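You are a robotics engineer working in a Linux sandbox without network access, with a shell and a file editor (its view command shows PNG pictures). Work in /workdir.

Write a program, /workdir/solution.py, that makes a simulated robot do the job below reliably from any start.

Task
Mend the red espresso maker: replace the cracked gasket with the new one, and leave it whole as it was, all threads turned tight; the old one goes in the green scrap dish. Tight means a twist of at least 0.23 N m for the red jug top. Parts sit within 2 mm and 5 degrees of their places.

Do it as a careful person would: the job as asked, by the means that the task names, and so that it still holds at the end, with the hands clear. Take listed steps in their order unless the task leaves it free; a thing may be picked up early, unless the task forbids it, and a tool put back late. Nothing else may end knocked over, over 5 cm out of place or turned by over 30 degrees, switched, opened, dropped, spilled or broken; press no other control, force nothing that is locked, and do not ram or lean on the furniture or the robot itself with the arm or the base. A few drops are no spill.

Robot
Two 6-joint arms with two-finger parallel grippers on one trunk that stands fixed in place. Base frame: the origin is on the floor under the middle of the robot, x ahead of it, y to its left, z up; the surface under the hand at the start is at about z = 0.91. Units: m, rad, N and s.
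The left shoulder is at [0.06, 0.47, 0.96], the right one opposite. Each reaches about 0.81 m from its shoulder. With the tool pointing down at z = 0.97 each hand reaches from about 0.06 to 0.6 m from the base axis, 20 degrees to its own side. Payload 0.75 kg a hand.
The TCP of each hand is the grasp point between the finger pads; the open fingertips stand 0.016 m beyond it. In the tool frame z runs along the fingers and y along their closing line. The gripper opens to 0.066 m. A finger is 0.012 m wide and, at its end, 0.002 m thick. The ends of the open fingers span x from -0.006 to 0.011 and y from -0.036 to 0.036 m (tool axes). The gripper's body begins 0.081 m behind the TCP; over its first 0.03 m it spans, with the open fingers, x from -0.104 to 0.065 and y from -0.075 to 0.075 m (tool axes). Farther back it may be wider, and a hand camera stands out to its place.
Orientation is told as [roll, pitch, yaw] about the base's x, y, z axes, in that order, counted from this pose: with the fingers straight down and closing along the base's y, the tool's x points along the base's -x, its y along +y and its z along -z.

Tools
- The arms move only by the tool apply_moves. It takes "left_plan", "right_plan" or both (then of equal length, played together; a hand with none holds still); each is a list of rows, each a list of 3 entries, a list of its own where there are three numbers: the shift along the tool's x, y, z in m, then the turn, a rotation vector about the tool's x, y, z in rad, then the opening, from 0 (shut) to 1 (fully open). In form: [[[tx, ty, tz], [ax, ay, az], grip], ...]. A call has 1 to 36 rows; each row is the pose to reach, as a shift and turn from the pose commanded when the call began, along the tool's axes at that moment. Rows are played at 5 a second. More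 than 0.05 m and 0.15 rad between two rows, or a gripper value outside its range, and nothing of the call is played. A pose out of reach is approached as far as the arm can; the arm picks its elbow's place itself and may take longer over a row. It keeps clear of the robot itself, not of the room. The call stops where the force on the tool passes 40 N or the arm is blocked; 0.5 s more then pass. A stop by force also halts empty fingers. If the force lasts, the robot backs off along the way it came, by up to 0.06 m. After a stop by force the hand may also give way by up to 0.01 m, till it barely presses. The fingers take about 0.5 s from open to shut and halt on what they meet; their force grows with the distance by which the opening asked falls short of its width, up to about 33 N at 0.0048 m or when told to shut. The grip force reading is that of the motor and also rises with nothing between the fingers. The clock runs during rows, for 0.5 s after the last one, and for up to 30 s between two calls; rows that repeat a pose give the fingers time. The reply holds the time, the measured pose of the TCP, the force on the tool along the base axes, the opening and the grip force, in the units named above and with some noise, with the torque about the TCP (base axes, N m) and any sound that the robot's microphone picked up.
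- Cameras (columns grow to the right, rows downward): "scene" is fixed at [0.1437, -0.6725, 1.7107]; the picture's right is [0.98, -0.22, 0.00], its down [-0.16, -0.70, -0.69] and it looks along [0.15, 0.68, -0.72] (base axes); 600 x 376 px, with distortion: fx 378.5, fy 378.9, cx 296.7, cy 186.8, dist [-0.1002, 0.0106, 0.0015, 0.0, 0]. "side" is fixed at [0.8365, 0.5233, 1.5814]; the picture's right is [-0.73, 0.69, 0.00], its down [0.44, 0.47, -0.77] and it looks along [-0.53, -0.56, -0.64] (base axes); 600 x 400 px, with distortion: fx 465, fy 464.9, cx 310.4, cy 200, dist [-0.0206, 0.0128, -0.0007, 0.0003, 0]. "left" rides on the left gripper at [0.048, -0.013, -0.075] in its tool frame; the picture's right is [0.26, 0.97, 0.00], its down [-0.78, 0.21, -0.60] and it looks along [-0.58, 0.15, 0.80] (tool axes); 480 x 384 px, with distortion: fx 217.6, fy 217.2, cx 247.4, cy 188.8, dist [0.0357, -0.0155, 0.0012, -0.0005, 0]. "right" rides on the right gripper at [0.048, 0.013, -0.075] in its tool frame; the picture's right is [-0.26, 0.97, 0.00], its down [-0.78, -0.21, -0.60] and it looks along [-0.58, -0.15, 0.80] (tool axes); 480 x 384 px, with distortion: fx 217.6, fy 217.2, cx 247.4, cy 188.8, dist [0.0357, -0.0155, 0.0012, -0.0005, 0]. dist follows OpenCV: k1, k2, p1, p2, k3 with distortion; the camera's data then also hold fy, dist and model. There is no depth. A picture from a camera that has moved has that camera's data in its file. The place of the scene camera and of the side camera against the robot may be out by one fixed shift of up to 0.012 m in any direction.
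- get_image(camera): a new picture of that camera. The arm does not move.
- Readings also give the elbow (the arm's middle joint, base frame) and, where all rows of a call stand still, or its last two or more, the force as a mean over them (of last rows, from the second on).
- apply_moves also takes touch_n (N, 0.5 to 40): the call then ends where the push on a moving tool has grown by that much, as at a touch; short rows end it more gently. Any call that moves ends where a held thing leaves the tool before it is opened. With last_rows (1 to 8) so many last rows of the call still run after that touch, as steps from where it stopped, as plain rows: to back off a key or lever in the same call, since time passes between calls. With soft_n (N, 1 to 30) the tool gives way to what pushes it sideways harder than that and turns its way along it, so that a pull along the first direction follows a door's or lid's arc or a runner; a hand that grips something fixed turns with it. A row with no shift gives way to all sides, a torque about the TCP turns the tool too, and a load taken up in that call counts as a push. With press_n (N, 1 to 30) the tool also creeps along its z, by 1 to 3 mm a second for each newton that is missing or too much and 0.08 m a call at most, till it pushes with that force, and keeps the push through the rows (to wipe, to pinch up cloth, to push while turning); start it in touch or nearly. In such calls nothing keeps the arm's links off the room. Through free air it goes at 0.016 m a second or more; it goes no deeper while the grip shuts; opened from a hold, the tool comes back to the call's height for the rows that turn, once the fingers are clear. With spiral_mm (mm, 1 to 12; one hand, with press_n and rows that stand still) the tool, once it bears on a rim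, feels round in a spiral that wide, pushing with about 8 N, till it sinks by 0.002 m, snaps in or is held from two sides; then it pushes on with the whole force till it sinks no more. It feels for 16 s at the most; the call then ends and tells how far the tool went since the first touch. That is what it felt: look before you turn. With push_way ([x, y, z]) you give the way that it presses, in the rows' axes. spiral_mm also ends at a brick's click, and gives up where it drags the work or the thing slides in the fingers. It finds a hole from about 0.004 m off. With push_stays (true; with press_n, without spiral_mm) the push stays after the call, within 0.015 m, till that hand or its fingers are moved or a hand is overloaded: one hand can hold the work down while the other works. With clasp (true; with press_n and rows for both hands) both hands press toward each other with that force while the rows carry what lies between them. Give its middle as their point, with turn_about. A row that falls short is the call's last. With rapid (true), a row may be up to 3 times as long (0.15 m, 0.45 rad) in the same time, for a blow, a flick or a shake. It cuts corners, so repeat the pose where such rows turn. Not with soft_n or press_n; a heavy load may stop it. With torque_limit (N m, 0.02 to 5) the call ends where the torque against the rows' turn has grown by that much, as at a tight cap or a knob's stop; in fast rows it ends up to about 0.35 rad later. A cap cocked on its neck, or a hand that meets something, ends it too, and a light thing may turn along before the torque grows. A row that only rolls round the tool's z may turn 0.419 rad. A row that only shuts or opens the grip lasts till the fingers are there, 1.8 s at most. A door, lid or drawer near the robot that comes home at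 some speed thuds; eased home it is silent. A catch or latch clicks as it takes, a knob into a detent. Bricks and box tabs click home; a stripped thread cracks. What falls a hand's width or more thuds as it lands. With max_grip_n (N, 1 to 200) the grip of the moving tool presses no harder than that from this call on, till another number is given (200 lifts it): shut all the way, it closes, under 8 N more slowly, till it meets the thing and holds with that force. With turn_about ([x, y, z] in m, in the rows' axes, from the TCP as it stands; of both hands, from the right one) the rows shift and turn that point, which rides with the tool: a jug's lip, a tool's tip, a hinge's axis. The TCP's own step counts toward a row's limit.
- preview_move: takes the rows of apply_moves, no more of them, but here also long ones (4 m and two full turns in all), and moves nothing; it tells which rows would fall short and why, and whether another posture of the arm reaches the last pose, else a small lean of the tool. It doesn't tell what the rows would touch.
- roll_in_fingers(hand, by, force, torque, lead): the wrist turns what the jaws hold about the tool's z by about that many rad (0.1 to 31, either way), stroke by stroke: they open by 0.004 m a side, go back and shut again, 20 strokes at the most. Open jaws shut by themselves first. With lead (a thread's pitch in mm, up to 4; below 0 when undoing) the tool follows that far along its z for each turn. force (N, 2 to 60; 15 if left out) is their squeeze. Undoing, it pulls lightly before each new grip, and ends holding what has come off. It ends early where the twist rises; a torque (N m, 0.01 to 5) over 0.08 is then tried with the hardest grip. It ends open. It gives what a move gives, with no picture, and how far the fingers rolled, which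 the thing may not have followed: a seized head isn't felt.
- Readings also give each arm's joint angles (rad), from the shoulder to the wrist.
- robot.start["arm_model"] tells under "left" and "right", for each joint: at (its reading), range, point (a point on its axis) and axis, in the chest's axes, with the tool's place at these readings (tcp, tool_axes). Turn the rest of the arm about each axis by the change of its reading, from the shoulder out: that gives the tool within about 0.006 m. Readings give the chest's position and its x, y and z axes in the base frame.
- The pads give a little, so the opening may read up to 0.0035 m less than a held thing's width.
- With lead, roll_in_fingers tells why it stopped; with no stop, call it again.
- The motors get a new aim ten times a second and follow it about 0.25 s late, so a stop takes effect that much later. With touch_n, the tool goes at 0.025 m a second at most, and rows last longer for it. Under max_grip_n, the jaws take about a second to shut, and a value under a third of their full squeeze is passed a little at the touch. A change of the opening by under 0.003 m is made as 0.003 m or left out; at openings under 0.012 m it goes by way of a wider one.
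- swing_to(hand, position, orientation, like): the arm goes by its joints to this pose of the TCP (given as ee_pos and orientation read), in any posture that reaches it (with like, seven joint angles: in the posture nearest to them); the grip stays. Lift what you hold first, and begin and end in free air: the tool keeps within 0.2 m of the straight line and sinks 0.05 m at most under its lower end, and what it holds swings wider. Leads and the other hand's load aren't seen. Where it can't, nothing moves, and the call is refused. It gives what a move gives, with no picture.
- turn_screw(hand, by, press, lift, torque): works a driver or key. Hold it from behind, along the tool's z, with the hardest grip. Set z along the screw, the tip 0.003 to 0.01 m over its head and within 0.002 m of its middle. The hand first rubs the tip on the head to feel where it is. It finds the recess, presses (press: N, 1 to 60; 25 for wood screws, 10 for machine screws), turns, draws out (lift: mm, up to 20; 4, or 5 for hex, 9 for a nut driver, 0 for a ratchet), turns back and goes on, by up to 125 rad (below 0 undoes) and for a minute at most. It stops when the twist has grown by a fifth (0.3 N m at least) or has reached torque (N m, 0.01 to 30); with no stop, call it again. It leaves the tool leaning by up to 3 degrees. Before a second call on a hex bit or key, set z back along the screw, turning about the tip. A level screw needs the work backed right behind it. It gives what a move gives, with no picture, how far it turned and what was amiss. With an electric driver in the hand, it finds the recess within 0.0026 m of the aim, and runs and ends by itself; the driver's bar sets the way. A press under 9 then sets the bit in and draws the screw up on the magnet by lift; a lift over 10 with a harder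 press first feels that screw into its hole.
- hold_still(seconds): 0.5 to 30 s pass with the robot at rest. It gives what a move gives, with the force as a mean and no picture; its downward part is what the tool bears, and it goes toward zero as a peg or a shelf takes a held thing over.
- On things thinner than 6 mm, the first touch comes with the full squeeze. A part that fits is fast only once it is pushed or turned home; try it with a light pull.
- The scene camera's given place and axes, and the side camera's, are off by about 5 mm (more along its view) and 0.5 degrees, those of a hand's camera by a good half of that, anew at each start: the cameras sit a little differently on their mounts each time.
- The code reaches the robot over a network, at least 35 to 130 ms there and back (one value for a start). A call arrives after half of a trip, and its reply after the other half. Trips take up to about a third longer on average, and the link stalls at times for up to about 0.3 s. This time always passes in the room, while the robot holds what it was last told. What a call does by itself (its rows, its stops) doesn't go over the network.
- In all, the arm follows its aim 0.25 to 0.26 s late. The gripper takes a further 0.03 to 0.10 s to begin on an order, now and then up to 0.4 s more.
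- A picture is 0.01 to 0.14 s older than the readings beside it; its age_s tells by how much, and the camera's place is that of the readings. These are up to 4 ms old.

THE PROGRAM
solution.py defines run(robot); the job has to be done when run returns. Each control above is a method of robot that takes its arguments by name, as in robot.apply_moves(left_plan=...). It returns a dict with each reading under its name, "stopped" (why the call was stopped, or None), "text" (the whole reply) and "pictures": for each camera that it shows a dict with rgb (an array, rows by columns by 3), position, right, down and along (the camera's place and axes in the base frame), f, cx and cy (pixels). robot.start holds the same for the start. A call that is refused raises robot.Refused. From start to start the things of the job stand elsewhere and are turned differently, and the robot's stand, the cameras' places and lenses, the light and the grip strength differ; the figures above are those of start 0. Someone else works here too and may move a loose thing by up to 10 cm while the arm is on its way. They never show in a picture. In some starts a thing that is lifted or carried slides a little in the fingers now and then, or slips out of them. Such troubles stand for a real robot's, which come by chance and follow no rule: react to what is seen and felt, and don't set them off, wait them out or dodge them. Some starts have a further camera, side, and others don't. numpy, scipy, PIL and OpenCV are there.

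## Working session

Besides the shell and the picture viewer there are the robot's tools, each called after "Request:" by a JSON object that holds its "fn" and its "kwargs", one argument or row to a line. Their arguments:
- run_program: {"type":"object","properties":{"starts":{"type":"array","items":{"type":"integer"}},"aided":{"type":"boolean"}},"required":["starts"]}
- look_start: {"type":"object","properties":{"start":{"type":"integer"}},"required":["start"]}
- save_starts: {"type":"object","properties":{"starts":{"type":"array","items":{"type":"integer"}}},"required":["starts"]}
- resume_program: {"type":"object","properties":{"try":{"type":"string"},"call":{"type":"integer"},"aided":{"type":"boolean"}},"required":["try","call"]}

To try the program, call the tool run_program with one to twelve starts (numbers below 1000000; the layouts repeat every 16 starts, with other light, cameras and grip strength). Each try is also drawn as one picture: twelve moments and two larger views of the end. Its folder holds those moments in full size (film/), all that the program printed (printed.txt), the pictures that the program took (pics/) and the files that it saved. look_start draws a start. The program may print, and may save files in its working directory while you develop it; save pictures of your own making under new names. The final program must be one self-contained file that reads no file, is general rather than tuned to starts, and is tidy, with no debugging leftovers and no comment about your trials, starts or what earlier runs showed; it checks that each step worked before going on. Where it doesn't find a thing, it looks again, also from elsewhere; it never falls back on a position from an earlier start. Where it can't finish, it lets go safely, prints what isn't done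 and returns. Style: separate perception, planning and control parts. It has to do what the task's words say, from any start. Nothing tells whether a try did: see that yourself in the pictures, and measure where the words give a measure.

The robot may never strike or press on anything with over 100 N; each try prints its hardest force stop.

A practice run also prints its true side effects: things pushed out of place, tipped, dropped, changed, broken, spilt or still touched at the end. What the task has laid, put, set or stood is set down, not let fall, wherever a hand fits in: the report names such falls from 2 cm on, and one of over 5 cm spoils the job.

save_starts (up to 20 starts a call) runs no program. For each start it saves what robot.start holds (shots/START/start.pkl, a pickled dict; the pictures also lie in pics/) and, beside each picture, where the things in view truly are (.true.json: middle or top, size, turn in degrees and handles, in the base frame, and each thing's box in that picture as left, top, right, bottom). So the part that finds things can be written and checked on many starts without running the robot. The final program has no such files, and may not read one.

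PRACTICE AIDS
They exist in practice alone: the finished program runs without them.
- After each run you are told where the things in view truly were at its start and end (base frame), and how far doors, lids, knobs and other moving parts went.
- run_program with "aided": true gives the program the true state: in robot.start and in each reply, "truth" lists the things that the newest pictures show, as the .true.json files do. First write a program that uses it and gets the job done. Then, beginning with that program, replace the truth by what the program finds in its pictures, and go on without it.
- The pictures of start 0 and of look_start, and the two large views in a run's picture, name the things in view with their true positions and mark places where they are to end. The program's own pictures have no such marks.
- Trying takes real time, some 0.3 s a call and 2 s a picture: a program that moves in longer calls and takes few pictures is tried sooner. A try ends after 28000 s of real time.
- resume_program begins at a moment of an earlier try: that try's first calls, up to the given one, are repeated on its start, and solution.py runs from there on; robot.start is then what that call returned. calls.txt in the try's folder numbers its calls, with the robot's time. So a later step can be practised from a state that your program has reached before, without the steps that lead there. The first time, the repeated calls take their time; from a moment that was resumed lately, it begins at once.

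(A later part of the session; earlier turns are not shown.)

```bash
cd /workdir; cat src/c_things.py
```

```text
# ----------------------------------------------------------------------------
# Perception: the things of the job
# ----------------------------------------------------------------------------

# The espresso maker's measures. The jug's frame lies where the boiler's foot is while the two are screwed together,
# with x toward the handle.
RED_PROFILE = [(0.0293 + 0.0077 * share, 0.0705 + 0.0605 * share) for share in np.linspace(0, 1, 13)] + [
    (0.0260, 0.1358), (0.0150, 0.1398)]
KNOB_HEIGHT, COLLAR_HEIGHT = 0.1525, 0.049
HANDLE_LINE = np.array([[0.044, 0, 0.122], [0.050, 0, 0.122], [0.056, 0, 0.120], [0.061, 0, 0.115],
                        [0.063, 0, 0.108], [0.063, 0, 0.100], [0.063, 0, 0.092], [0.063, 0, 0.084]])
SPOUT_LINE = np.array([[-0.039, 0, 0.128], [-0.042, 0, 0.128], [-0.044, 0, 0.129], [-0.039, 0, 0.123]])


def purity(view, channel, least_light=0.0):
    """By how much one of red, green and blue outweighs the two others."""
    colour = view.colour
    return (colour[..., channel] - np.delete(colour, channel, 2).max(2)) / (colour.sum(2).clip(least_light) + 0.25)


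def redness(view):
    return purity(view, 0)


def pixels_of(mask):
    return np.argwhere(mask)[:, ::-1].astype(float)


def in_work_area(place):
    return 0.2 < place[0] < 0.72 and -0.5 < place[1] < 0.62


def silhouette(view, pose, profile):
    """Outline of a convex turned shape: its points in the shape's frame, their pixels and outward normals."""
    points = np.vstack([circle(radius, height, 96) for radius, height in profile])
    local = view.pose.inward(pose.outward(points))
    if local[:, 2].min() < 0.01:
        return points[:0], np.zeros((0, 2)), np.zeros((0, 2))
    flat = (local[:, :2] / local[:, 2:] * 200).astype(np.float32)
    corners = points[cv2.convexHull(flat, returnPoints=False).ravel()]
    corners = np.vstack([corners, corners[:1]])
    way = np.r_[0, np.cumsum(np.linalg.norm(np.diff(view.project(pose.outward(corners)), axis=0), axis=1))]
    marks = np.linspace(0, way[-1], 110, endpoint=False)
    points = np.stack([np.interp(marks, way, corners[:, k]) for k in range(3)], 1)
    pixels = view.project(pose.outward(points))
    along = unit(np.roll(pixels, -1, 0) - np.roll(pixels, 1, 0))
    normals = np.c_[along[:, 1], -along[:, 0]]
    return points, pixels, normals * np.sign(((pixels - pixels.mean(0)) * normals).sum())


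def fit_edges(view, guess, spread, find_edges, reaches, free_size=False, pivot=None):
    """Fits a thing's pose to edges. find_edges(view, pose, size, reach) gives model points, the pixels where their
    edges were found, the edges' normals and how many were sought. Gives pose, size and the share that fits."""
    spread = np.r_[np.maximum(spread, 1e-6), 0.03 if free_size else 1e-6]
    step, share = np.zeros(7), 0.0

    def moved(step):
        return guess.swung(guess.p if pivot is None else pivot, step[3:6]).shifted(step[:3])

    for reach in reaches:
        points, pixels, normals, sought = find_edges(view, moved(step), 1 + step[6], reach)
        if len(points) < 12:
            return guess, 1.0, 0.0

        def misfit(scaled):
            shown = view.project(moved(scaled * spread).outward(points * (1 + scaled[6] * spread[6])))
            return np.r_[((shown - pixels) * normals).sum(1) / 0.6, scaled]

        def loss(squares):
            width = np.r_[np.full(len(points), max(1.0, reach / 3) ** 2), np.full(7, 1e6)]
            damping = 1 / (1 + squares / width)
            return np.array([-width * np.log(damping), damping, -damping ** 2 / width])

        fit = least_squares(misfit, step / spread, loss=loss, max_nfev=20)
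        step, share = fit.x * spread, (np.abs(fit.fun[:-7]) < 2.0).sum() / sought
    return moved(step), 1 + step[6], float(share)


def jug_edges(view, pose, size, reach):
    points, pixels, normals = silhouette(view, pose, np.array(RED_PROFILE) * size)
    if not len(points):
        return points, pixels, normals, 0
    image = purity(view, 0, 1.3)
    if reach > 5:
        image = 2 * np.clip(image - 0.02, 0, 0.1)
    hidden = (view.sample(finger_mask(view), pose.outward(points)) > 0) | (points[:, 2] < 0.076)
    offset, fall, inner, outer = strongest_fall(image, pixels, normals, reach, 1.5)
    pixels = pixels + offset[:, None] * normals
    sought = view.inside(pixels, 3) & ~hidden
    good = sought & (fall > 0.05) & (outer < 0.6 * inner)
    return points[good] / size, pixels[good], 0.6 * normals[good], max(int(sought.sum()), 40)


def spot_jug(view, lift=0.0):
    """Rough place of the upright jug from the red patch in one picture, or None."""
    mask = cv2.morphologyEx((redness(view) > 0.17).astype(np.uint8), cv2.MORPH_CLOSE, disc(2))
    for blob in blobs(mask, 40)[:3]:
        middle = pixels_of(blob).mean(0)
        if view.rays(middle)[2] * (COUNTER + 0.108 + lift - view.pose.p[2]) <= 0:
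            continue
        place = view.at_height(middle, 0.108 + lift)
        if in_work_area(place):
            pose = upright(place[0], place[1], lift)
            outline = silhouette(view, pose, RED_PROFILE)[1]
            if len(outline) and 0.25 < blob.sum() / cv2.contourArea(outline.astype(np.float32)) < 1.8:
                return pose
    return None


def handle_yaw(view, pose):
    """The turn of the jug about its own axis that best puts its handle on a dark band and its spout on red."""
    angles = np.radians(np.arange(0, 360, 2.0))
    score = 0.15 * (np.cos(angles) > 0.99)
    across = np.array([[0, -0.003, 0], [0, 0, 0], [0, 0.003, 0]])
    handle = (HANDLE_LINE[:, None] + across).reshape(-1, 3)
    body = np.zeros(view.light.shape, np.uint8)
    cv2.fillConvexPoly(body, silhouette(view, pose, RED_PROFILE)[1].round().astype(np.int32), 1)
    red = np.clip(redness(view) / 0.2, 0, 1)
    dark = np.clip((0.65 - view.colour.max(2)) / 0.3, 0, 1) * (1 - red)
    distance = norm(pose.outward([0, 0, 0.11]) - view.pose.p)
    broad = cv2.morphologyEx(dark, cv2.MORPH_OPEN, disc(math.ceil(0.011 * view.focal[0] / distance)))
    signs = ((handle, dark - 0.5 - 0.5 * broad, False), (SPOUT_LINE, 0.6 * (red - 0.5), True))
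    fingers = finger_mask(view)
    for k, angle in enumerate(angles):
        for line, image, like_body in signs:
            points = pose.spun(angle).outward(line)
            behind = np.linalg.norm(points - view.pose.p, axis=1) > distance
            hidden = (view.sample(fingers, points) > 0) | (view.sample(body, points) > 0) & (behind | like_body)
            score[k] += (view.sample(image, points) * (view.shows(points) & ~hidden)).mean()
    score = np.convolve(np.r_[score[-2:], score, score[:2]], np.ones(5) / 5, "valid")
    return pose.spun(angles[score.argmax()])


def find_jug(view, guess):
    """The upright jug at about the height of the guess: near it, or else wherever the view shows it. None if it isn't seen."""
    for rough in filter(None, (guess, spot_jug(view, guess.height if guess else 0.0))):
        jug, _, share = fit_edges(view, Pose(rough.p, (guess or rough).R), [0.01, 0.01, 0.002, 0, 0, 0], jug_edges,
                                  (25, 15, 8, 4, 3))
        if share > 0.6:
            return handle_yaw(view, jug)
    return None


def finger_mask(view):
    """Where a hand's own fingers may stand in its picture."""
    mask = np.zeros(view.light.shape, np.uint8)
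    if view.camera in HANDS:
        corners = np.array([[0.0105, 0.0, 0.018], [-0.0015, -0.0005, 0.017], [-0.0285, 0.007, -0.060],
                            [0.0175, 0.0165, -0.018], [0.0245, 0.001, -0.035], [0.0245, 0.030, -0.035],
                            [0.0245, 0.003, -0.060], [0.0245, 0.030, -0.060]])
        for side in (-1, 1):
            local = view.mount.inward((corners + [0, view.opening / 2, 0]) * [1, side, 1])
            flat = local[:, :2] / np.maximum(local[:, 2:], 0.005) * view.focal + view.centre
            cv2.fillConvexPoly(mask, cv2.convexHull(flat.round().astype(np.int32)), 1)
        mask = cv2.dilate(mask, disc(2))
    return mask


# The filter plate and the funnel's floor have rings of holes. The plate's frame lies in its perforated floor.
HOLES = np.vstack([circle(ring, 0.0, 6 * ring) for ring in range(1, 6)])
PLATE_SPACING, FUNNEL_SPACING = 0.00383, 0.00362
FUNNEL_FLOOR, LIP_HEIGHT, LIP_RADIUS = 0.036, 0.061, 0.021


def plane_view(view, image, pose, half, step):
    """The image as it would look on the xy plane of a pose; rows run along its y."""
    x, y = np.meshgrid(*[np.arange(-round(half / step), round(half / step) + 1) * step] * 2)
    points = pose.outward(np.stack([x, y, np.zeros_like(x)], -1))
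    pixels = view.project(points).astype(np.float32)
    flat = cv2.remap(image, pixels[..., 0], pixels[..., 1], cv2.INTER_CUBIC, borderMode=cv2.BORDER_REPLICATE)
    return flat, view.shows(points) & (cv2.remap(finger_mask(view), pixels[..., 0], pixels[..., 1], 0) == 0)


def hole_pattern(view, pose, half, step):
    grey, valid = plane_view(view, np.log(view.rgb.mean(2).astype(np.float32) + 0.1 * view.level), pose, half, step)
    dark = cv2.GaussianBlur(grey, (0, 0), 0.0013 / step) - cv2.GaussianBlur(grey, (0, 0), 0.0004 / step)
    return np.clip(dark, -0.05, 0.12) * valid, valid


def spot_holes(view, guess, reach, spacing, sizes):
    """The rough pose of the rings of holes, in about the plane of the guess, and how well they match there."""
    step = 0.0005
    pattern = hole_pattern(view, guess, reach + 0.022, step)[0]
    energy = np.sqrt(cv2.blur(pattern ** 2, (70, 70))[44:-44, 44:-44].clip(0) + 0.01 ** 2) * 70
    best = (guess, 0.0)
    for size in sizes:
        for yaw in np.radians(np.arange(0, 60, 4.0)):
            stencil = np.zeros((89, 89), np.float32)
            for hole in HOLES @ turn(UP * yaw).T * spacing * size / step + 44:
                cv2.circle(stencil, (int(hole[0] * 16), int(hole[1] * 16)), 14, 1.0, -1, cv2.LINE_8, 4)
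            stencil = cv2.GaussianBlur(stencil, (0, 0), 1.0) - cv2.GaussianBlur(stencil, (0, 0), 2.6)
            _, score, _, corner = cv2.minMaxLoc(cv2.matchTemplate(pattern, stencil / norm(stencil), cv2.TM_CCORR) / energy)
            if score > best[1]:
                place = guess.outward(np.r_[(np.array(corner) + 44 - len(pattern) // 2) * step, 0])
                best = (Pose(view.pose.p + (place - view.pose.p) / size, guess.R @ turn(UP * yaw)), score)
    return best


def hole_edges(view, pose, holes, least):
    """Where the holes are seen, each given twice: for its column and for its row."""
    step = 0.00025
    pattern, valid = hole_pattern(view, pose, 0.024, step)
    places = holes[:, :2]
    window = np.stack(np.mgrid[-6:7, -6:7], -1).reshape(-1, 2) * step
    window = window[np.linalg.norm(window, axis=1) < 0.0016]
    sought = map_coordinates(valid.astype(np.uint8), places.T[::-1] / step + len(pattern) // 2, order=0) > 0
    for _ in range(3):
        around = (places[:, None] + window) / step + len(pattern) // 2
        weight = np.maximum(map_coordinates(pattern, [around[..., 1], around[..., 0]], order=1), 0) ** 2
        places = places + weight @ window / (weight.sum(1, keepdims=True) + 1e-9)
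    good = sought & (weight.max(1) > 0.015 ** 2)
    pixels = view.project(pose.outward(np.c_[places, np.zeros(len(places))][good]))
    return (np.repeat(holes[good], 2, 0), np.repeat(pixels, 2, 0), np.tile(2 * np.eye(2), (good.sum(), 1)),
            2 * max(int(sought.sum()), least))


def find_plate(view, guess, reach):
    """The filter plate's full pose, or None."""
    def edges(view, pose, size, reach):
        return hole_edges(view, pose, HOLES * PLATE_SPACING, 45)

    pose, score = spot_holes(view, guess, reach, PLATE_SPACING, (0.96, 1.0, 1.04))
    if score < 0.35:
        return None
    pose, _, share = fit_edges(view, pose, np.repeat([0.005, 0.15], 3), edges, (3, 3, 3))
    return pose if share > 0.6 else None


def find_funnel(view, boiler, reach):
    """The open boiler's pose, by the holes that are seen through its funnel's mouth; or None."""
    def edges(view, pose, size, reach):
        holes, eye = HOLES * FUNNEL_SPACING, pose.inward(view.pose.p)
        crossings = holes + (eye - holes) * (LIP_HEIGHT - FUNNEL_FLOOR) / eye[2]
        return hole_edges(view, pose, holes[np.linalg.norm(crossings[:, :2], axis=1) < LIP_RADIUS - 0.0015], 25)

    pose, score = spot_holes(view, boiler.shifted(UP * FUNNEL_FLOOR), reach, FUNNEL_SPACING, (1.0,))
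    if score < 0.2:
        return None
    pose, _, share = fit_edges(view, pose, [0.003, 0.003, 0, 0, 0, 0.1], edges, (3, 3))
    return upright(pose.p[0], pose.p[1], 0, boiler.yaw) if share > 0.6 else None


# A gasket's frame lies in its upper face. Its rims, as the camera sees them: radius, height, and whether the wall at
# that rim faces the camera.
RING_OUTER, RING_INNER, RING_THICKNESS = 0.0285, 0.0230, 0.0035
RING_RIMS = ((RING_OUTER, 0.0, False), (RING_OUTER, -RING_THICKNESS, True), (RING_INNER, 0.0, False), (0.0237, 0.0, True))
ASKEW, RING_FIT = 0.06, 0.55


def brownness(view):
    return 2 * (view.colour[..., 0] - view.colour[..., 2])


def whiteness(view):
    return view.colour.min(2)


def spot_ring(view, image, guess, reach):
    """A gasket's rough pose in the plane of the guess: a ring that stands out in the image nearly all round."""
    step, half = 0.001, 36
    flat, valid = plane_view(view, image, guess, reach + half * step, step)
    flat, valid = cv2.GaussianBlur(flat, (0, 0), 0.8), valid.astype(np.float32)
    size = len(flat) - 2 * half

    def at(source, radius, angle):
        x, y = (half + round(radius / step * along) for along in heading(angle)[:2])
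        return source[y:y + size, x:x + size]

    total, count = np.zeros((size, size), np.float32), np.zeros((size, size), np.float32)
    for angle in np.linspace(0, 2 * math.pi, 48, endpoint=False):
        inner, middle, outer = (at(flat, radius, angle) for radius in (0.019, 0.0257, 0.0325))
        shown = at(valid, 0.019, angle) * at(valid, 0.0325, angle)
        total += shown * np.clip((middle - np.maximum(inner, outer)) / 0.15, -1, 1)
        count += shown
    _, score, _, corner = cv2.minMaxLoc(cv2.GaussianBlur(total / np.maximum(count, 30), (0, 0), 0.8))
    place = guess.outward(np.r_[(np.array(corner) - size // 2) * step, 0])
    return Pose(place, guess.R) if score > 0.3 else None


def rim_edges(view, image, pose, rim, reach):
    radius, height, facing = rim
    points = circle(radius, height, 90)
    walls = unit(points * [1, 1, 0]) * (1 if radius == RING_OUTER else -1)
    chosen = ((walls * unit(pose.inward(view.pose.p) - points)).sum(1) > 0) == facing
    points, walls = points[chosen], walls[chosen]
    pixels = view.project(pose.outward(points))
    along = unit(view.project(pose.outward(points + 1e-4 * np.cross(UP, walls))) - pixels)
    normals = np.c_[along[:, 1], -along[:, 0]]
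    normals *= np.sign(((view.project(pose.outward(points + 1e-4 * walls)) - pixels) * normals).sum(1))[:, None]
    offset, fall = strongest_fall(image, pixels, normals, reach, 1.25)[:2]
    pixels = pixels + offset[:, None] * normals
    sought = view.inside(pixels, 3) & (view.sample(finger_mask(view), pose.outward(points)) == 0)
    good = sought & (fall > 0.06)
    return points[good], pixels[good], normals[good], int(sought.sum())


def fit_ring(view, shade, guess, spread, reaches, pivot=None):
    """A gasket's pose close to the guess, and the share of its rims that fit. shade gives the image in which it stands out."""
    images = [shade(view)] * 3 + [view.light / view.level]

    def edges(view, pose, size, reach):
        points, pixels, normals, sought = zip(*(rim_edges(view, image, pose, rim, reach) for image, rim in zip(images, RING_RIMS)))
        return np.vstack(points), np.vstack(pixels), np.vstack(normals), max(sum(sought), 80)

    pose, _, share = fit_edges(view, guess, spread, edges, reaches, pivot=pivot)
    return pose, share


def find_ring(view, shade, guess, reach):
    """A gasket's pose within reach of the guess, or None. It counts as level unless it is clearly askew."""
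    rough = spot_ring(view, shade(view), guess, reach)
    if rough is None:
        return None
    first = max(2.5, 0.003 * view.focal[0] / norm(rough.p - view.pose.p))
    askew, askew_share = fit_ring(view, shade, rough, [0.005, 0.005, 0.005, 0.15, 0.15, 0], (first, first, 2.5, 2))
    level, level_share = max((fit_ring(view, shade, levelled(start), [0.005, 0.005, 0.003, 0, 0, 0], (2.5, 2.5, 2))
                              for start in (rough, askew)), key=lambda fit: fit[1])
    if askew.tilt > ASKEW and askew_share > max(RING_FIT, level_share + 0.06):
        return askew
    return level if level_share > RING_FIT else None


def greenness(view):
    return purity(view, 1) / 0.03 - 0.7


def blueness(view):
    """High for a true blue, and not for teal."""
    red, green, blue = np.moveaxis(view.colour, 2, 0)
    return np.minimum(blue - green, 2 * blue - 3 * green + red) / (view.colour.sum(2) + 0.25) / 0.04 - 1


# Coloured blocks: colour, length, width, height.
BLOCKS = {"dish": (greenness, 0.110, 0.100, 0.018), "box": (blueness, 0.085, 0.038, 0.020)}


def find_block(views, name):
    """The pose of the green dish or the blue box, anywhere on the counter; None if it isn't seen."""
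    shade, length, width, height = BLOCKS[name]
    step, plane = 0.003, upright(0.45, 0.05, 0.7 * height)
    votes = 0.0
    for view in views:
        share = np.clip(shade(view), 0, 1)
        votes = votes + np.stack([np.multiply(*plane_view(view, image.astype(np.float32), plane, 0.6, step))
                                  for image in (share, view.bare_counter() * (1 - share))])
    x, y = np.meshgrid(*[np.arange(-32, 33) * step] * 2)
    coloured, bare = votes / np.maximum(votes.sum(0), 1)
    best = (0.4, None)
    for yaw in np.radians(np.arange(0, 180, 6)):
        along, across = x * math.cos(yaw) + y * math.sin(yaw), y * math.cos(yaw) - x * math.sin(yaw)
        beyond = np.maximum(np.abs(along) - length / 2, np.abs(across) - width / 2)
        inner, rim = ((part / part.sum()).astype(np.float32) for part in (beyond < 0, (beyond > 0.002) & (beyond < 0.015)))
        score = cv2.filter2D(coloured, -1, inner - rim) - 0.5 * cv2.filter2D(bare, -1, inner)
        score[:, round((0.6 + 0.72 - plane.p[0]) / step):] = 0
        _, value, _, corner = cv2.minMaxLoc(score)
        if value > best[0]:
            best = (value, upright(*(plane.p[:2] + np.array(corner) * step - 0.6), 0, yaw))
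    return best[1]


# The boiler's frame lies in its foot, with x where the handle points when the jug is tight. The valve is on its y.
VALVE = np.array([0.0, 0.035, 0.025])


def valve_yaw(view, boiler):
    """The boiler turned so that its brass valve is where the view shows it, or None."""
    colour = view.colour
    brass = (colour[..., :2].min(2) - colour[..., 2]) / (colour.sum(2) + 0.25) * (finger_mask(view) == 0)
    angles = np.radians(np.arange(0, 360, 0.5))
    patch = VALVE + np.array([[x, y, z] for x in (-0.002, 0, 0.002) for y in (-0.001, 0.001) for z in (-0.002, 0, 0.002)])
    points = boiler.outward(np.array([patch @ turn(UP * angle).T for angle in angles]))
    facing = np.cos(angles + boiler.yaw + math.pi / 2 - bearing(view.pose.p - boiler.p)) > 0.3
    score = (view.sample(brass, points) * view.shows(points)).mean(1) * facing
    if score.max() < 0.03:
        return None
    offsets = wrapped(angles - angles[score.argmax()])
    weight = np.maximum(score - 0.5 * score.max(), 0) * (np.abs(offsets) < 0.25)
    return boiler.spun(angles[score.argmax()] + weight @ offsets / weight.sum())


def stays_behind(before, after, boiler, lift):
    """Whether, between two views from the side, the boiler has stayed where it stood rather than risen by a lift."""
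    toward = bearing(before.pose.p - boiler.p)
    wall = np.array([[boiler.p + (0.0385 - 0.15 * height) * heading(toward + angle) + UP * height
                      for angle in np.linspace(-1.3, 1.3, 40)] for height in np.arange(-0.008, 0.036, 0.001)])
    free = np.all([before.sample(finger_mask(before), wall + UP * rise) == 0 for rise in (0, lift)], (0, 1))

    def pattern(view, rise):
        light = view.sample(np.log(view.light + 0.1 * view.level), wall[:, free] + UP * rise)
        return unit((light - light.mean(0)).ravel())

    say("likeness", int(free.sum()), float(pattern(before, 0) @ pattern(after, 0)), float(pattern(before, 0) @ pattern(after, lift)))
    return pattern(before, 0) @ pattern(after, 0) > pattern(before, 0) @ pattern(after, lift)
```

```bash
cd /workdir; cat src/e_plans.py
```

```text
# ----------------------------------------------------------------------------
# Planning: room for the hands
# ----------------------------------------------------------------------------

# Balls that cover a hand, in tool axes: x, y, z, radius. A finger's y counts from its inner face.
FINGER_BALLS = np.array([[0.0045, 0.002, 0.011, 0.006], [0.003, 0.005, -0.003, 0.011], [0.001, 0.009, -0.024, 0.017],
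                         [0.0, 0.013, -0.052, 0.026]])
BODY_BALLS = np.array([[0.0, y, -0.108, 0.031] for y in (-0.05, -0.025, 0.0, 0.025, 0.05)] + [
    [0.053, -0.013, -0.082, 0.013], [0.053, 0.013, -0.082, 0.013], [-0.080, 0.0, -0.128, 0.031],
    [-0.045, 0.0, -0.135, 0.020], [0.0, 0.0, -0.150, 0.042], [0.0, 0.0, -0.200, 0.045]])


def hand_balls(tool, opening=FULL_OPENING):
    fingers = FINGER_BALLS + [0, opening / 2, 0, 0]
    balls = np.vstack([fingers, fingers * [1, -1, 1, 1], BODY_BALLS])
    return np.c_[tool.outward(balls[:, :3]), balls[:, 3]]


def clearance(balls, solids):
    aside = np.linalg.norm(balls[:, None, :2] - solids[:, :2], axis=2) - solids[:, 4]
    beyond = np.maximum(solids[:, 2] - balls[:, 2:3], balls[:, 2:3] - solids[:, 3])
    return float((np.hypot(aside.clip(0), beyond.clip(0)) - balls[:, 3:]).min(initial=1.0))


def ball_gap(first, second):
    return float((np.linalg.norm(first[:, None, :3] - second[:, :3], axis=2) - first[:, 3:] - second[:, 3]).min())


def solid_gap(first, second):
    aside = np.linalg.norm(first[:, None, :2] - second[:, :2], axis=2) - first[:, 4:] - second[:, 4]
    beyond = np.maximum(second[:, 2] - first[:, 3:4], first[:, 2:3] - second[:, 3])
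    return float(np.maximum(aside, beyond).min(initial=1.0))


def plan_route(chain, first, last, opening, solids, other_hand):
    """Joint angles to pass through, so that the hand keeps clear of the things and of the other hand."""
    def room(q):
        balls = hand_balls(chain.pose(q), opening)
        return min(clearance(balls, np.vstack([solids, WORKTOP])), ball_gap(balls, other_hand))

    def margin(route):
        ends, least = (room(first), room(last)), 1.0
        for a, b in zip([first] + route, route):
            for share in np.linspace(0, 1, 2 + int(np.abs(b - a).max() / 0.08)):
                q = a + share * (b - a)
                wanted = min([0.03] + [end + 0.05 * np.abs(q - at).max() - 0.004 for end, at in zip(ends, (first, last))])
                least = min(least, room(q) - wanted)
        return least

    best = (-1.0, None)
    for up, down in ((0, 0), (0.4, 0), (0, 0.4), (0.4, 0.4), (1, 0), (0, 1), (1, 1)):
        route = [chain.tucked(q, share) for q, share in ((first, up), (last, down)) if share] + [last]
        best = max(best, (margin(route), route), key=lambda option: option[0])
        if best[0] >= 0:
            break
    if best[0] < -0.015:
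        raise Trouble("there is no clear way for the hand")
    return best[1]


# ----------------------------------------------------------------------------
# Planning: the grips
# ----------------------------------------------------------------------------

FINGERTIP = np.array([0.0045, 0.0, 0.0166])
TIP_CORNERS = np.array([[0.00937, 0.0, 0.01717], [-0.00052, 0.0, 0.01604]])
LEVEL_PITCH = 0.115
KNOB_IN_HAND = np.array([0.001, 0.0, 0.007])
HOLD_PITCH, HOLD_HEIGHT, HOLD_DEPTH = math.radians(22), 0.0345, 0.0025
WATCH_BACK = 0.12
SPANNER_SLACK = 0.15

# How a thing is handled: the opening to come with, how far the fingertips reach below a flat thing's frame, the
# squeeze, the least and most that the jaws may then read, the heights of the first and last look on the way in, that
# of the last look over its seat, that from which it is let go, the tool's pitches to choose from, and the slack on
# each of the tool's axes.
Style = namedtuple("Style", "opening depth force widths hover near seat_near drop pitches slack")
FLAT_PITCHES = [LEVEL_PITCH + lean for lean in (0, 0.15, -0.15, 0.3, -0.3, 0.45)]
RING_STYLE = Style(0.015, 0.0023, 12, (0.0038, 0.0056), 0.025, 0.006, 0.006, 0.0015, FLAT_PITCHES,
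                   np.array([0.0015, 0.0007, 0.0005, 0.015, 0.02, 0.04]))
STYLES = {"jug": Style(0.033, 0.0, 200, (0.013, 0.017), 0.028, 0.004, 0.007, 0.0, [0, -0.15, -0.3, -0.45, -0.6],
                       np.array([0.001, 0.001, 0.0012, 0.008, 0.008, 0.05])),
          "plate": Style(FULL_OPENING, 0.0012, 10, (0.053, 0.0575), 0.025, 0.007, 0.005, 0.0005, FLAT_PITCHES,
                         np.array([0.002, 0.0007, 0.0005, 0.007, 0.02, 0.05])),
          "old gasket": RING_STYLE,
          "new gasket": RING_STYLE._replace(widths=(0.0029, 0.0052))}
SEAT_SLACK = np.array([0.0005, 0.0005, 0.0006, 0.008, 0.008, 0.01])
COLLAR_SLACK = np.array([0.0003, 0.0003, 0.0012, 0.008, 0.008, 0.015])


def grip_on(name, hand, pitch):
    """The tool's pose in a thing's frame: on the jug's knob, across the plate, or on a gasket's wall with the
    gasket on the side that the hand's camera faces."""
    axes = tool_axes(0, pitch, 0)
    if name == "jug":
        return Pose(UP * KNOB_HEIGHT - axes @ KNOB_IN_HAND, axes)
    corners = TIP_CORNERS @ axes.T
    dipped = np.maximum(corners[:, 2].min() + 0.0025 - corners[:, 2], 0)
    tip = np.r_[dipped @ corners[:, :2] / dipped.sum(), corners[:, 2].min()]
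    aside = 0.0 if name == "plate" else 0.0255 if hand == "right" else -0.0255
    return Pose(np.array([0, aside, -STYLES[name].depth]) - tip, axes)


def holder_pose(boiler, way, back=0.0):
    """Nearly level fingers round the boiler's waist, pointing along a bearing; or drawn back from there."""
    axes = tool_axes(0, HOLD_PITCH - math.pi / 2, way)
    rise = 0.5 * max(0.0, back - 0.06)
    return Pose(boiler.p + UP * (HOLD_HEIGHT + rise) + heading(way) * (HOLD_DEPTH - back) - axes @ FINGERTIP, axes)


class Spanner(namedtuple("Spanner", "sense flipped")):
    """The open hand as a spanner: one finger behind the handle, one against the lid's rim. Sense 1 loosens. Flipped,
    the two fingers change places."""

    def pose(self, jug, angle=0.0, slack=0.0, up=0.0):
        grip = Pose([0.0265, self.sense * 0.0142, 0.1315 + up], tool_axes(0, 0, self.sense * (math.radians(219.2) - slack)))
        tool = jug.spun(self.sense * angle) @ grip
        return tool @ Pose([0.008, 0, 0]).spun(math.pi) if self.flipped else tool

    def stroke(self, chain, jug, span):
        """How far, up to a span, an arm can turn the jug in this way."""
        last = chain.posture(self.pose(jug, 0, SPANNER_SLACK, 0.022))
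        for angle in np.linspace(0, span, 2 + int(span / 0.1)):
            q = chain.posture(self.pose(jug, angle))
            if q is None or last is None or abs(q[5] - last[5]) > 1:
                return max(0.0, angle - 0.15)
            last = q
        return span


def best_spanner(chain, jug, sense, span):
    spanners = (Spanner(sense, flipped) for flipped in (False, True))
    return max(((spanner.stroke(chain, jug, span), spanner) for spanner in spanners), key=lambda option: option[0])


def above(chain, place, height, roll=0.0):
    """The fingertips at a height over a place, pointing down, with the wrist rolled from its middle."""
    axes = tool_axes(0, 0, bearing(place - chain.shoulder) + roll)
    return Pose(np.r_[place[:2], COUNTER + height] - axes @ FINGERTIP, axes)


# Where the left hand looks from, as x, y, yaw: for the survey, whose last is its rest, and for things not yet found.
LOOKOUTS = ((0.25, 0.28, 0.1), (0.27, 0.14, 0.6), (0.25, 0.45, 0.15))
FURTHER_LOOKOUTS = ((0.36, 0.12, 0.6), (0.40, 0.30, 0.2), (0.40, 0.48, 0.0), (0.30, 0.36, 0.7))


def lookouts(hand, places=LOOKOUTS):
    side = 1 if hand == "left" else -1
    return [Pose([x, side * y, COUNTER + 0.225], tool_axes(0, 0, -side * yaw)) for x, y, yaw in places]


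def valve_lookouts(chain, boiler):
    """Poses with the camera on the valve's side of the boiler, then on its other sides."""
    for side in boiler.yaw + math.pi / 2 + np.radians([0, -90, 90, 180]):
        poses = (chain.leaned(Pose(boiler.p + heading(side) * 0.035 + UP * 0.195, tool_axes(0, 0, side + math.pi + roll)))
                 for roll in (0, 0.4, -0.4))
        yield from [pose for pose in poses if chain.posture(pose) is not None][:1]


# ----------------------------------------------------------------------------
# Planning: who does what, and where
# ----------------------------------------------------------------------------

# The tool's pose is place @ grip, from the thing's present place to the target.
Carry = namedtuple("Carry", "hand name grip target")
# The worker turns the jug from above while the helper, pointing along the way, holds the boiler. The valve then has
# to lie beyond the helper's fingertips, and the handle may sweep only so far to either side.
Setup = namedtuple("Setup", "worker helper boiler way")

SPOTS = np.array([[x, y, COUNTER] for x in np.arange(0.29, 0.58, 0.015) for y in np.arange(-0.36, 0.54, 0.015)])
SPINS = np.radians(np.arange(0, 360, 15))
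HEADROOM = 0.012
CRANK_SPAN = 1.25
HANDLE_FROM_WAY = np.radians([-42, -24])
HANDLE_SWEEP = math.radians(108)


class Planner:
    def __init__(self, world, chains):
        self.world, self.chains = world, chains

    def _distance(self, hand, points):
        return np.linalg.norm(np.atleast_2d(points)[:, :2] - self.chains[hand].shoulder[:2], axis=1)

    def nearest_hand(self, place):
        return min(HANDS, key=lambda hand: self._distance(hand, place)[0])

    def _shape(self, name):
        return sum((SOLIDS[part] for part in self.world.load(name)), [])

    def _gaps(self, radius, *without):
        """For each spot, the room that a thing of this radius has there."""
        solids = self.world.solids(*without)
        aside = np.linalg.norm(SPOTS[:, None, :2] - solids[:, :2], axis=2) - solids[:, 4]
        return np.minimum(aside.min(1), self.world.room(SPOTS) + 0.005) - radius

    def spots(self, name, cost):
        """Free places on the counter for a thing, the best first. cost is one number for each of SPOTS."""
        load = self.world.load(name)
        gaps = self._gaps(SOLIDS[name][0][3], *load)
        cost = cost + 4 * np.maximum(0.055 - gaps, 0) + 3 * np.maximum(self.world.front + 0.11 - SPOTS[:, 0], 0)
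        if "jug" not in load:
            cost = cost + 2 * np.maximum(0.135 - np.linalg.norm((SPOTS - self.world.places["jug"].p)[:, :2], axis=1), 0)
        return [lying(load[-1], SPOTS[k]) for k in np.argsort(cost) if gaps[k] > 0.02 and cost[k] < 10]

    def parking(self, name, hand):
        """Spots near the boiler for a part that is to go back, off the middle where the hands pass things on."""
        reach = self._distance(hand, SPOTS)
        cost = np.linalg.norm(SPOTS - self.world.places["boiler"].p, axis=1) + 0.1 * (np.abs(SPOTS[:, 1]) < 0.09)
        return self.spots(name, cost + 2 * np.maximum(reach - 0.44, 0) + 10 * ((reach > 0.51) | (reach < 0.24)))[:25]

    def jug_stand(self, held):
        """Where to stand the jug, which is in the hand already."""
        for spot in self.parking("jug", held.hand):
            carry = self.carry(held.hand, "jug", spot, grip=held.grip)
            if carry:
                return carry.target
        raise Trouble("there is no place to stand the jug")

    def _raised_side(self, name, place):
        """The way to the side by which a gasket must be taken if it lies askew, or else None."""
        to_boiler = (self.world.places["boiler"].p - place.p) * [1, 1, 0]
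        if name in SHADES and place.height > 0.05 and 0.004 < norm(to_boiler) < 0.03:
            return unit(to_boiler)
        return unit(place.R[:, 2] * [-1, -1, 0]) if name in SHADES and place.tilt > ASKEW else None

    def _stances(self, hand, name, place, grip, spins):
        """Of the grip's turns about the thing's axis, those at which the hand can work: cost, turn, the wrist's roll."""
        chain, style, world = self.chains[hand], STYLES[name], self.world
        body = placed(self._shape(name)[:1], place)
        under = [part for part, pose in world.places.items() if solid_gap(body, placed(SOLIDS[part], pose)) < 0.004]
        solids, found = world.solids(*world.load(name), *under), []
        side = self._raised_side(name, place)
        for spin in spins:
            tool = place.spun(spin) @ grip
            q = chain.posture(tool) if side is None or (tool.outward(FINGERTIP) - place.p) @ side > 0.016 else None
            if q is not None and chain.posture(tool.shifted(UP * style.hover)) is not None:
                room = clearance(hand_balls(tool, style.opening), solids)
                if room > 0.005:
                    cost = 0.05 * abs(q[5]) + 20 * max(0, 0.025 - room) + 5 * max(0, chain.stretch(tool) - 0.55)
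                    found.append((cost, spin, q[5]))
        return found

    def grip(self, name):
        """A hand and its grip for working on a thing where it is."""
        place = self.world.places[name]
        for pitch in STYLES[name].pitches:
            stances = [(cost, hand, spin) for hand in HANDS
                       for cost, spin, _ in self._stances(hand, name, place, grip_on(name, hand, pitch), SPINS)]
            if stances:
                _, hand, spin = min(stances)
                return hand, Pose([0, 0, 0]).spun(spin) @ grip_on(name, hand, pitch)
        raise Trouble(f"no hand reaches the {name}")

    def carry(self, hand, name, target, keep_turn=False, place=None, grip=None, pitches=6):
        """A way for one hand to bring a thing to a target, or None. With grip, the thing is in the hand already."""
        place = place or self.world.places[name]
        if self._distance(hand, [place.p, target.p]).max() > 0.72:
            return None
        for base in [grip] if grip else [grip_on(name, hand, pitch) for pitch in STYLES[name].pitches[:pitches]]:
            starts = [(0, 0, 0)] if grip else self._stances(hand, name, place, base, SPINS)
            ends = starts and self._stances(hand, name, target, base, [s[1] for s in starts] if keep_turn else SPINS)
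            pairs = sorted((a[0] + b[0] + 0.1 * abs(a[2] - b[2]), a[1], b[1]) for a in starts for b in ends
                           if a[1] == b[1] or not keep_turn)
            for _, first, last in pairs[:12]:
                carry = Carry(hand, name, Pose([0, 0, 0]).spun(first) @ base, target.spun(last - first))
                if self.path(carry, place) is not None:
                    return carry
        return None

    def relay(self, name, target, keep_turn, pitches):
        """A carry to a spot from where the other hand can go on to the target, or None."""
        place = self.world.places[name]
        giver = self.nearest_hand(place.p)
        taker = HANDS[giver == "left"]
        far = np.maximum(self._distance(giver, SPOTS), self._distance(taker, SPOTS))
        for spot in self.spots(name, 2 * far + 10 * (far > 0.66))[:25]:
            carry = self.carry(taker, name, target, place=spot, pitches=pitches) and self.carry(giver, name, spot, pitches=pitches)
            if carry and self.carry(taker, name, target, keep_turn, carry.target, pitches=pitches):
                return carry
        return None

    def leg(self, name, targets, keep_turn):
        """The next carry that brings a thing toward one of the targets, and whether it is the last."""
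        for pitches in (4, 6):
            for target in targets:
                for hand in sorted(HANDS, key=lambda hand: self._distance(hand, target.p)[0]):
                    carry = self.carry(hand, name, target, keep_turn, pitches=pitches)
                    if carry:
                        return carry, True
            carry = self.relay(name, targets[0], keep_turn, pitches) if targets else None
            if carry:
                return carry, False
        raise Trouble(f"no hand can bring the {name} to its place")

    def vantages(self, name):
        """Hands and their poses from which to search for a thing, the most promising first."""
        last, solids = self.world.places[name].p, self.world.solids()
        heights = (0.095, 0.135, 0.185) if name in ("plate", "boiler") else (0.185,)
        for away in (0.0, 0.09, 0.18):
            for angle in np.linspace(0, 2 * math.pi, 1 + int(away / 0.018), endpoint=False):
                place = last + away * heading(angle)
                hand = self.nearest_hand(place)
                chain = self.chains[hand]
                poses = (chain.leaned(above(chain, place, height)) for height in heights
                         if height > 0.18 or place[0] < self.world.front + 0.03 or self.world.room(place)[0] > 0.02)
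                usable = [pose for pose in poses if chain.posture(pose) is not None and clearance(hand_balls(pose), solids) > 0.015]
                if usable and in_work_area(place):
                    yield hand, usable[0]

    def path(self, carry, place):
        """The thing's poses from just above a place to just above the target, as low as it may go; or None."""
        chain, world, name = self.chains[carry.hand], self.world, carry.name
        shape, solids = self._shape(name), np.vstack([world.solids(*world.load(name)), WORKTOP])
        if solid_gap(placed(shape, carry.target)[3:5], solids) < 0.01:
            return None
        rolls = [wrapped((end @ carry.grip).yaw + math.pi - bearing(end.p - chain.shoulder)) for end in (place, carry.target)]
        spin = rolls[1] - rolls[0] + bearing(carry.target.p - chain.shoulder) - bearing(place.p - chain.shoulder)
        shift = (carry.target.p - place.p) * [1, 1, 0]
        shares = np.linspace(0, 1, 2 + int(max(norm(shift) / 0.018, abs(spin) / 0.15)))
        options = []
        for bow in (0, 0.06, -0.06, 0.12, -0.12)[:5 if norm(shift) > 0.1 else 1]:
            points = place.p + np.outer(shares, shift) + np.outer(np.sin(math.pi * shares) ** 0.7 * bow, unit(np.cross(UP, shift)))
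            poses = [upright(x, y, 0, place.yaw + share * spin) for (x, y, _), share in zip(points, shares)]
            heights = np.array([self._clear_height(pose, shape, carry, solids) for pose in poses])
            heights = np.max([heights, np.r_[heights[1:], 0], np.r_[place.height, heights[:-1]]], 0)
            if world.load(name) == ["jug"]:
                heights = np.maximum.accumulate(heights[::-1])[::-1]
            poses = [pose.shifted(UP * height) for pose, height in zip(poses, heights)]
            overhangs = bow and points[1:-1, 0].min() < world.front + 0.05
            if not overhangs and all(chain.posture(pose @ carry.grip, FULL_REACH - 0.003) is not None for pose in poses):
                options.append((heights.max() + 0.1 * abs(bow), poses))
        return min(options, key=lambda option: option[0])[1] if options else None

    def _clear_height(self, pose, shape, carry, solids):
        """The height to which a thing must be raised from a pose, so that it and the hand pass over what is there."""
        balls, body = hand_balls(pose @ carry.grip, STYLES[carry.name].opening), placed(shape, pose)
        parts = np.vstack([body[:, [0, 1, 2, 4]], balls - np.outer(balls[:, 3], [0, 0, 1, 0])])
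        over = np.linalg.norm(parts[:, None, :2] - solids[:, :2], axis=2) < parts[:, 3:] + solids[:, 4] + 0.012
        height = ((solids[:, 3] - parts[:, 2:3])[over]).max() + HEADROOM
        unknown = self.world.room(pose.p)[0] < shape[0][3]
        return max(height, COUNTER + 0.04 - body[:, 2].min()) if unknown else height

    def setup(self):
        """Where the pot is to stand for both hands to work at it, as near to its present place as may be."""
        boiler, load = self.world.places["boiler"], ("jug", "boiler")
        spots, home = np.vstack([boiler.p, SPOTS]), self.world.home or boiler
        gaps = np.r_[0.04, self._gaps(0.039, *load)]
        ways, options = np.radians(np.arange(-120, 121, 6)), []
        for worker, helper in (HANDS, HANDS[::-1]):
            near, far = self._distance(worker, spots), self._distance(helper, spots)
            base = (6 * np.linalg.norm(spots - boiler.p, axis=1) + 3 * np.linalg.norm(spots - home.p, axis=1)
                    + 10 * np.maximum(near - 0.46, 0) + 10 * np.maximum(far - 0.74, 0) + 20 * np.maximum(0.04 - gaps, 0))
            for k in np.flatnonzero((gaps > 0.02) & (0.27 < near) & (near < 0.5) & (far < 0.81)):
                for way in ways[np.abs(wrapped(ways - bearing(spots[k] - self.chains[helper].shoulder))) < 1.0]:
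                    as_it_is = k == 0 and HANDLE_FROM_WAY[0] <= wrapped(boiler.yaw - way) <= HANDLE_FROM_WAY[1]
                    yaw = boiler.yaw if as_it_is else way + HANDLE_FROM_WAY.mean()
                    cost = base[k] + 0.5 * (not as_it_is) + 0.2 * abs(wrapped(yaw - boiler.yaw))
                    options.append((cost, worker, helper, k, yaw, way))
        solids, best = self.world.solids(*load), (math.inf, None)
        for cost, worker, helper, k, yaw, way in sorted(options):
            if cost >= best[0]:
                break
            setup = Setup(worker, helper, upright(*spots[k, :2], 0, yaw), way)
            best = min(best, (cost + self._strain(setup, solids), setup), key=lambda option: option[0])
        if best[1] is None:
            raise Trouble("there is no place where both hands can work at the pot")
        return best[1]

    def _strain(self, setup, solids):
        """How awkward a setup is for the hands; infinite if they can't work there."""
        worker, helper, boiler = self.chains[setup.worker], self.chains[setup.helper], setup.boiler
        strain = 0.0
        for back in (0.0, 0.03, 0.06, WATCH_BACK):
            tool = holder_pose(boiler, setup.way, back)
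            q, balls = helper.posture(tool), hand_balls(tool)
            low = balls[(balls[:, 2] - balls[:, 3] < COUNTER + 0.045) & (balls[:, 0] > self.world.front + 0.04)]
            room = min(clearance(balls, solids), (self.world.room(low) - low[:, 3] + 0.01).min(initial=1.0))
            if q is None or abs(q[4]) < 0.22 or room < 0.008:
                return math.inf
            strain = max(strain, 30 * max(0, 0.025 - room) + 2 * max(0, 0.35 - abs(q[4])))
        for sense, first, last in ((1, 0.0, CRANK_SPAN), (-1, CRANK_SPAN, -0.7)):
            stroke, spanner = best_spanner(worker, boiler.spun(first), sense, abs(last - first))
            if stroke < abs(last - first):
                return math.inf
            strain += 0.1 * spanner.flipped
        if worker.posture(above(worker, boiler.p, 0.172)) is None:
            return math.inf
        return strain if any(self.carry(hand, "jug", self.world.jug_on(boiler), True) for hand in HANDS) else math.inf
```

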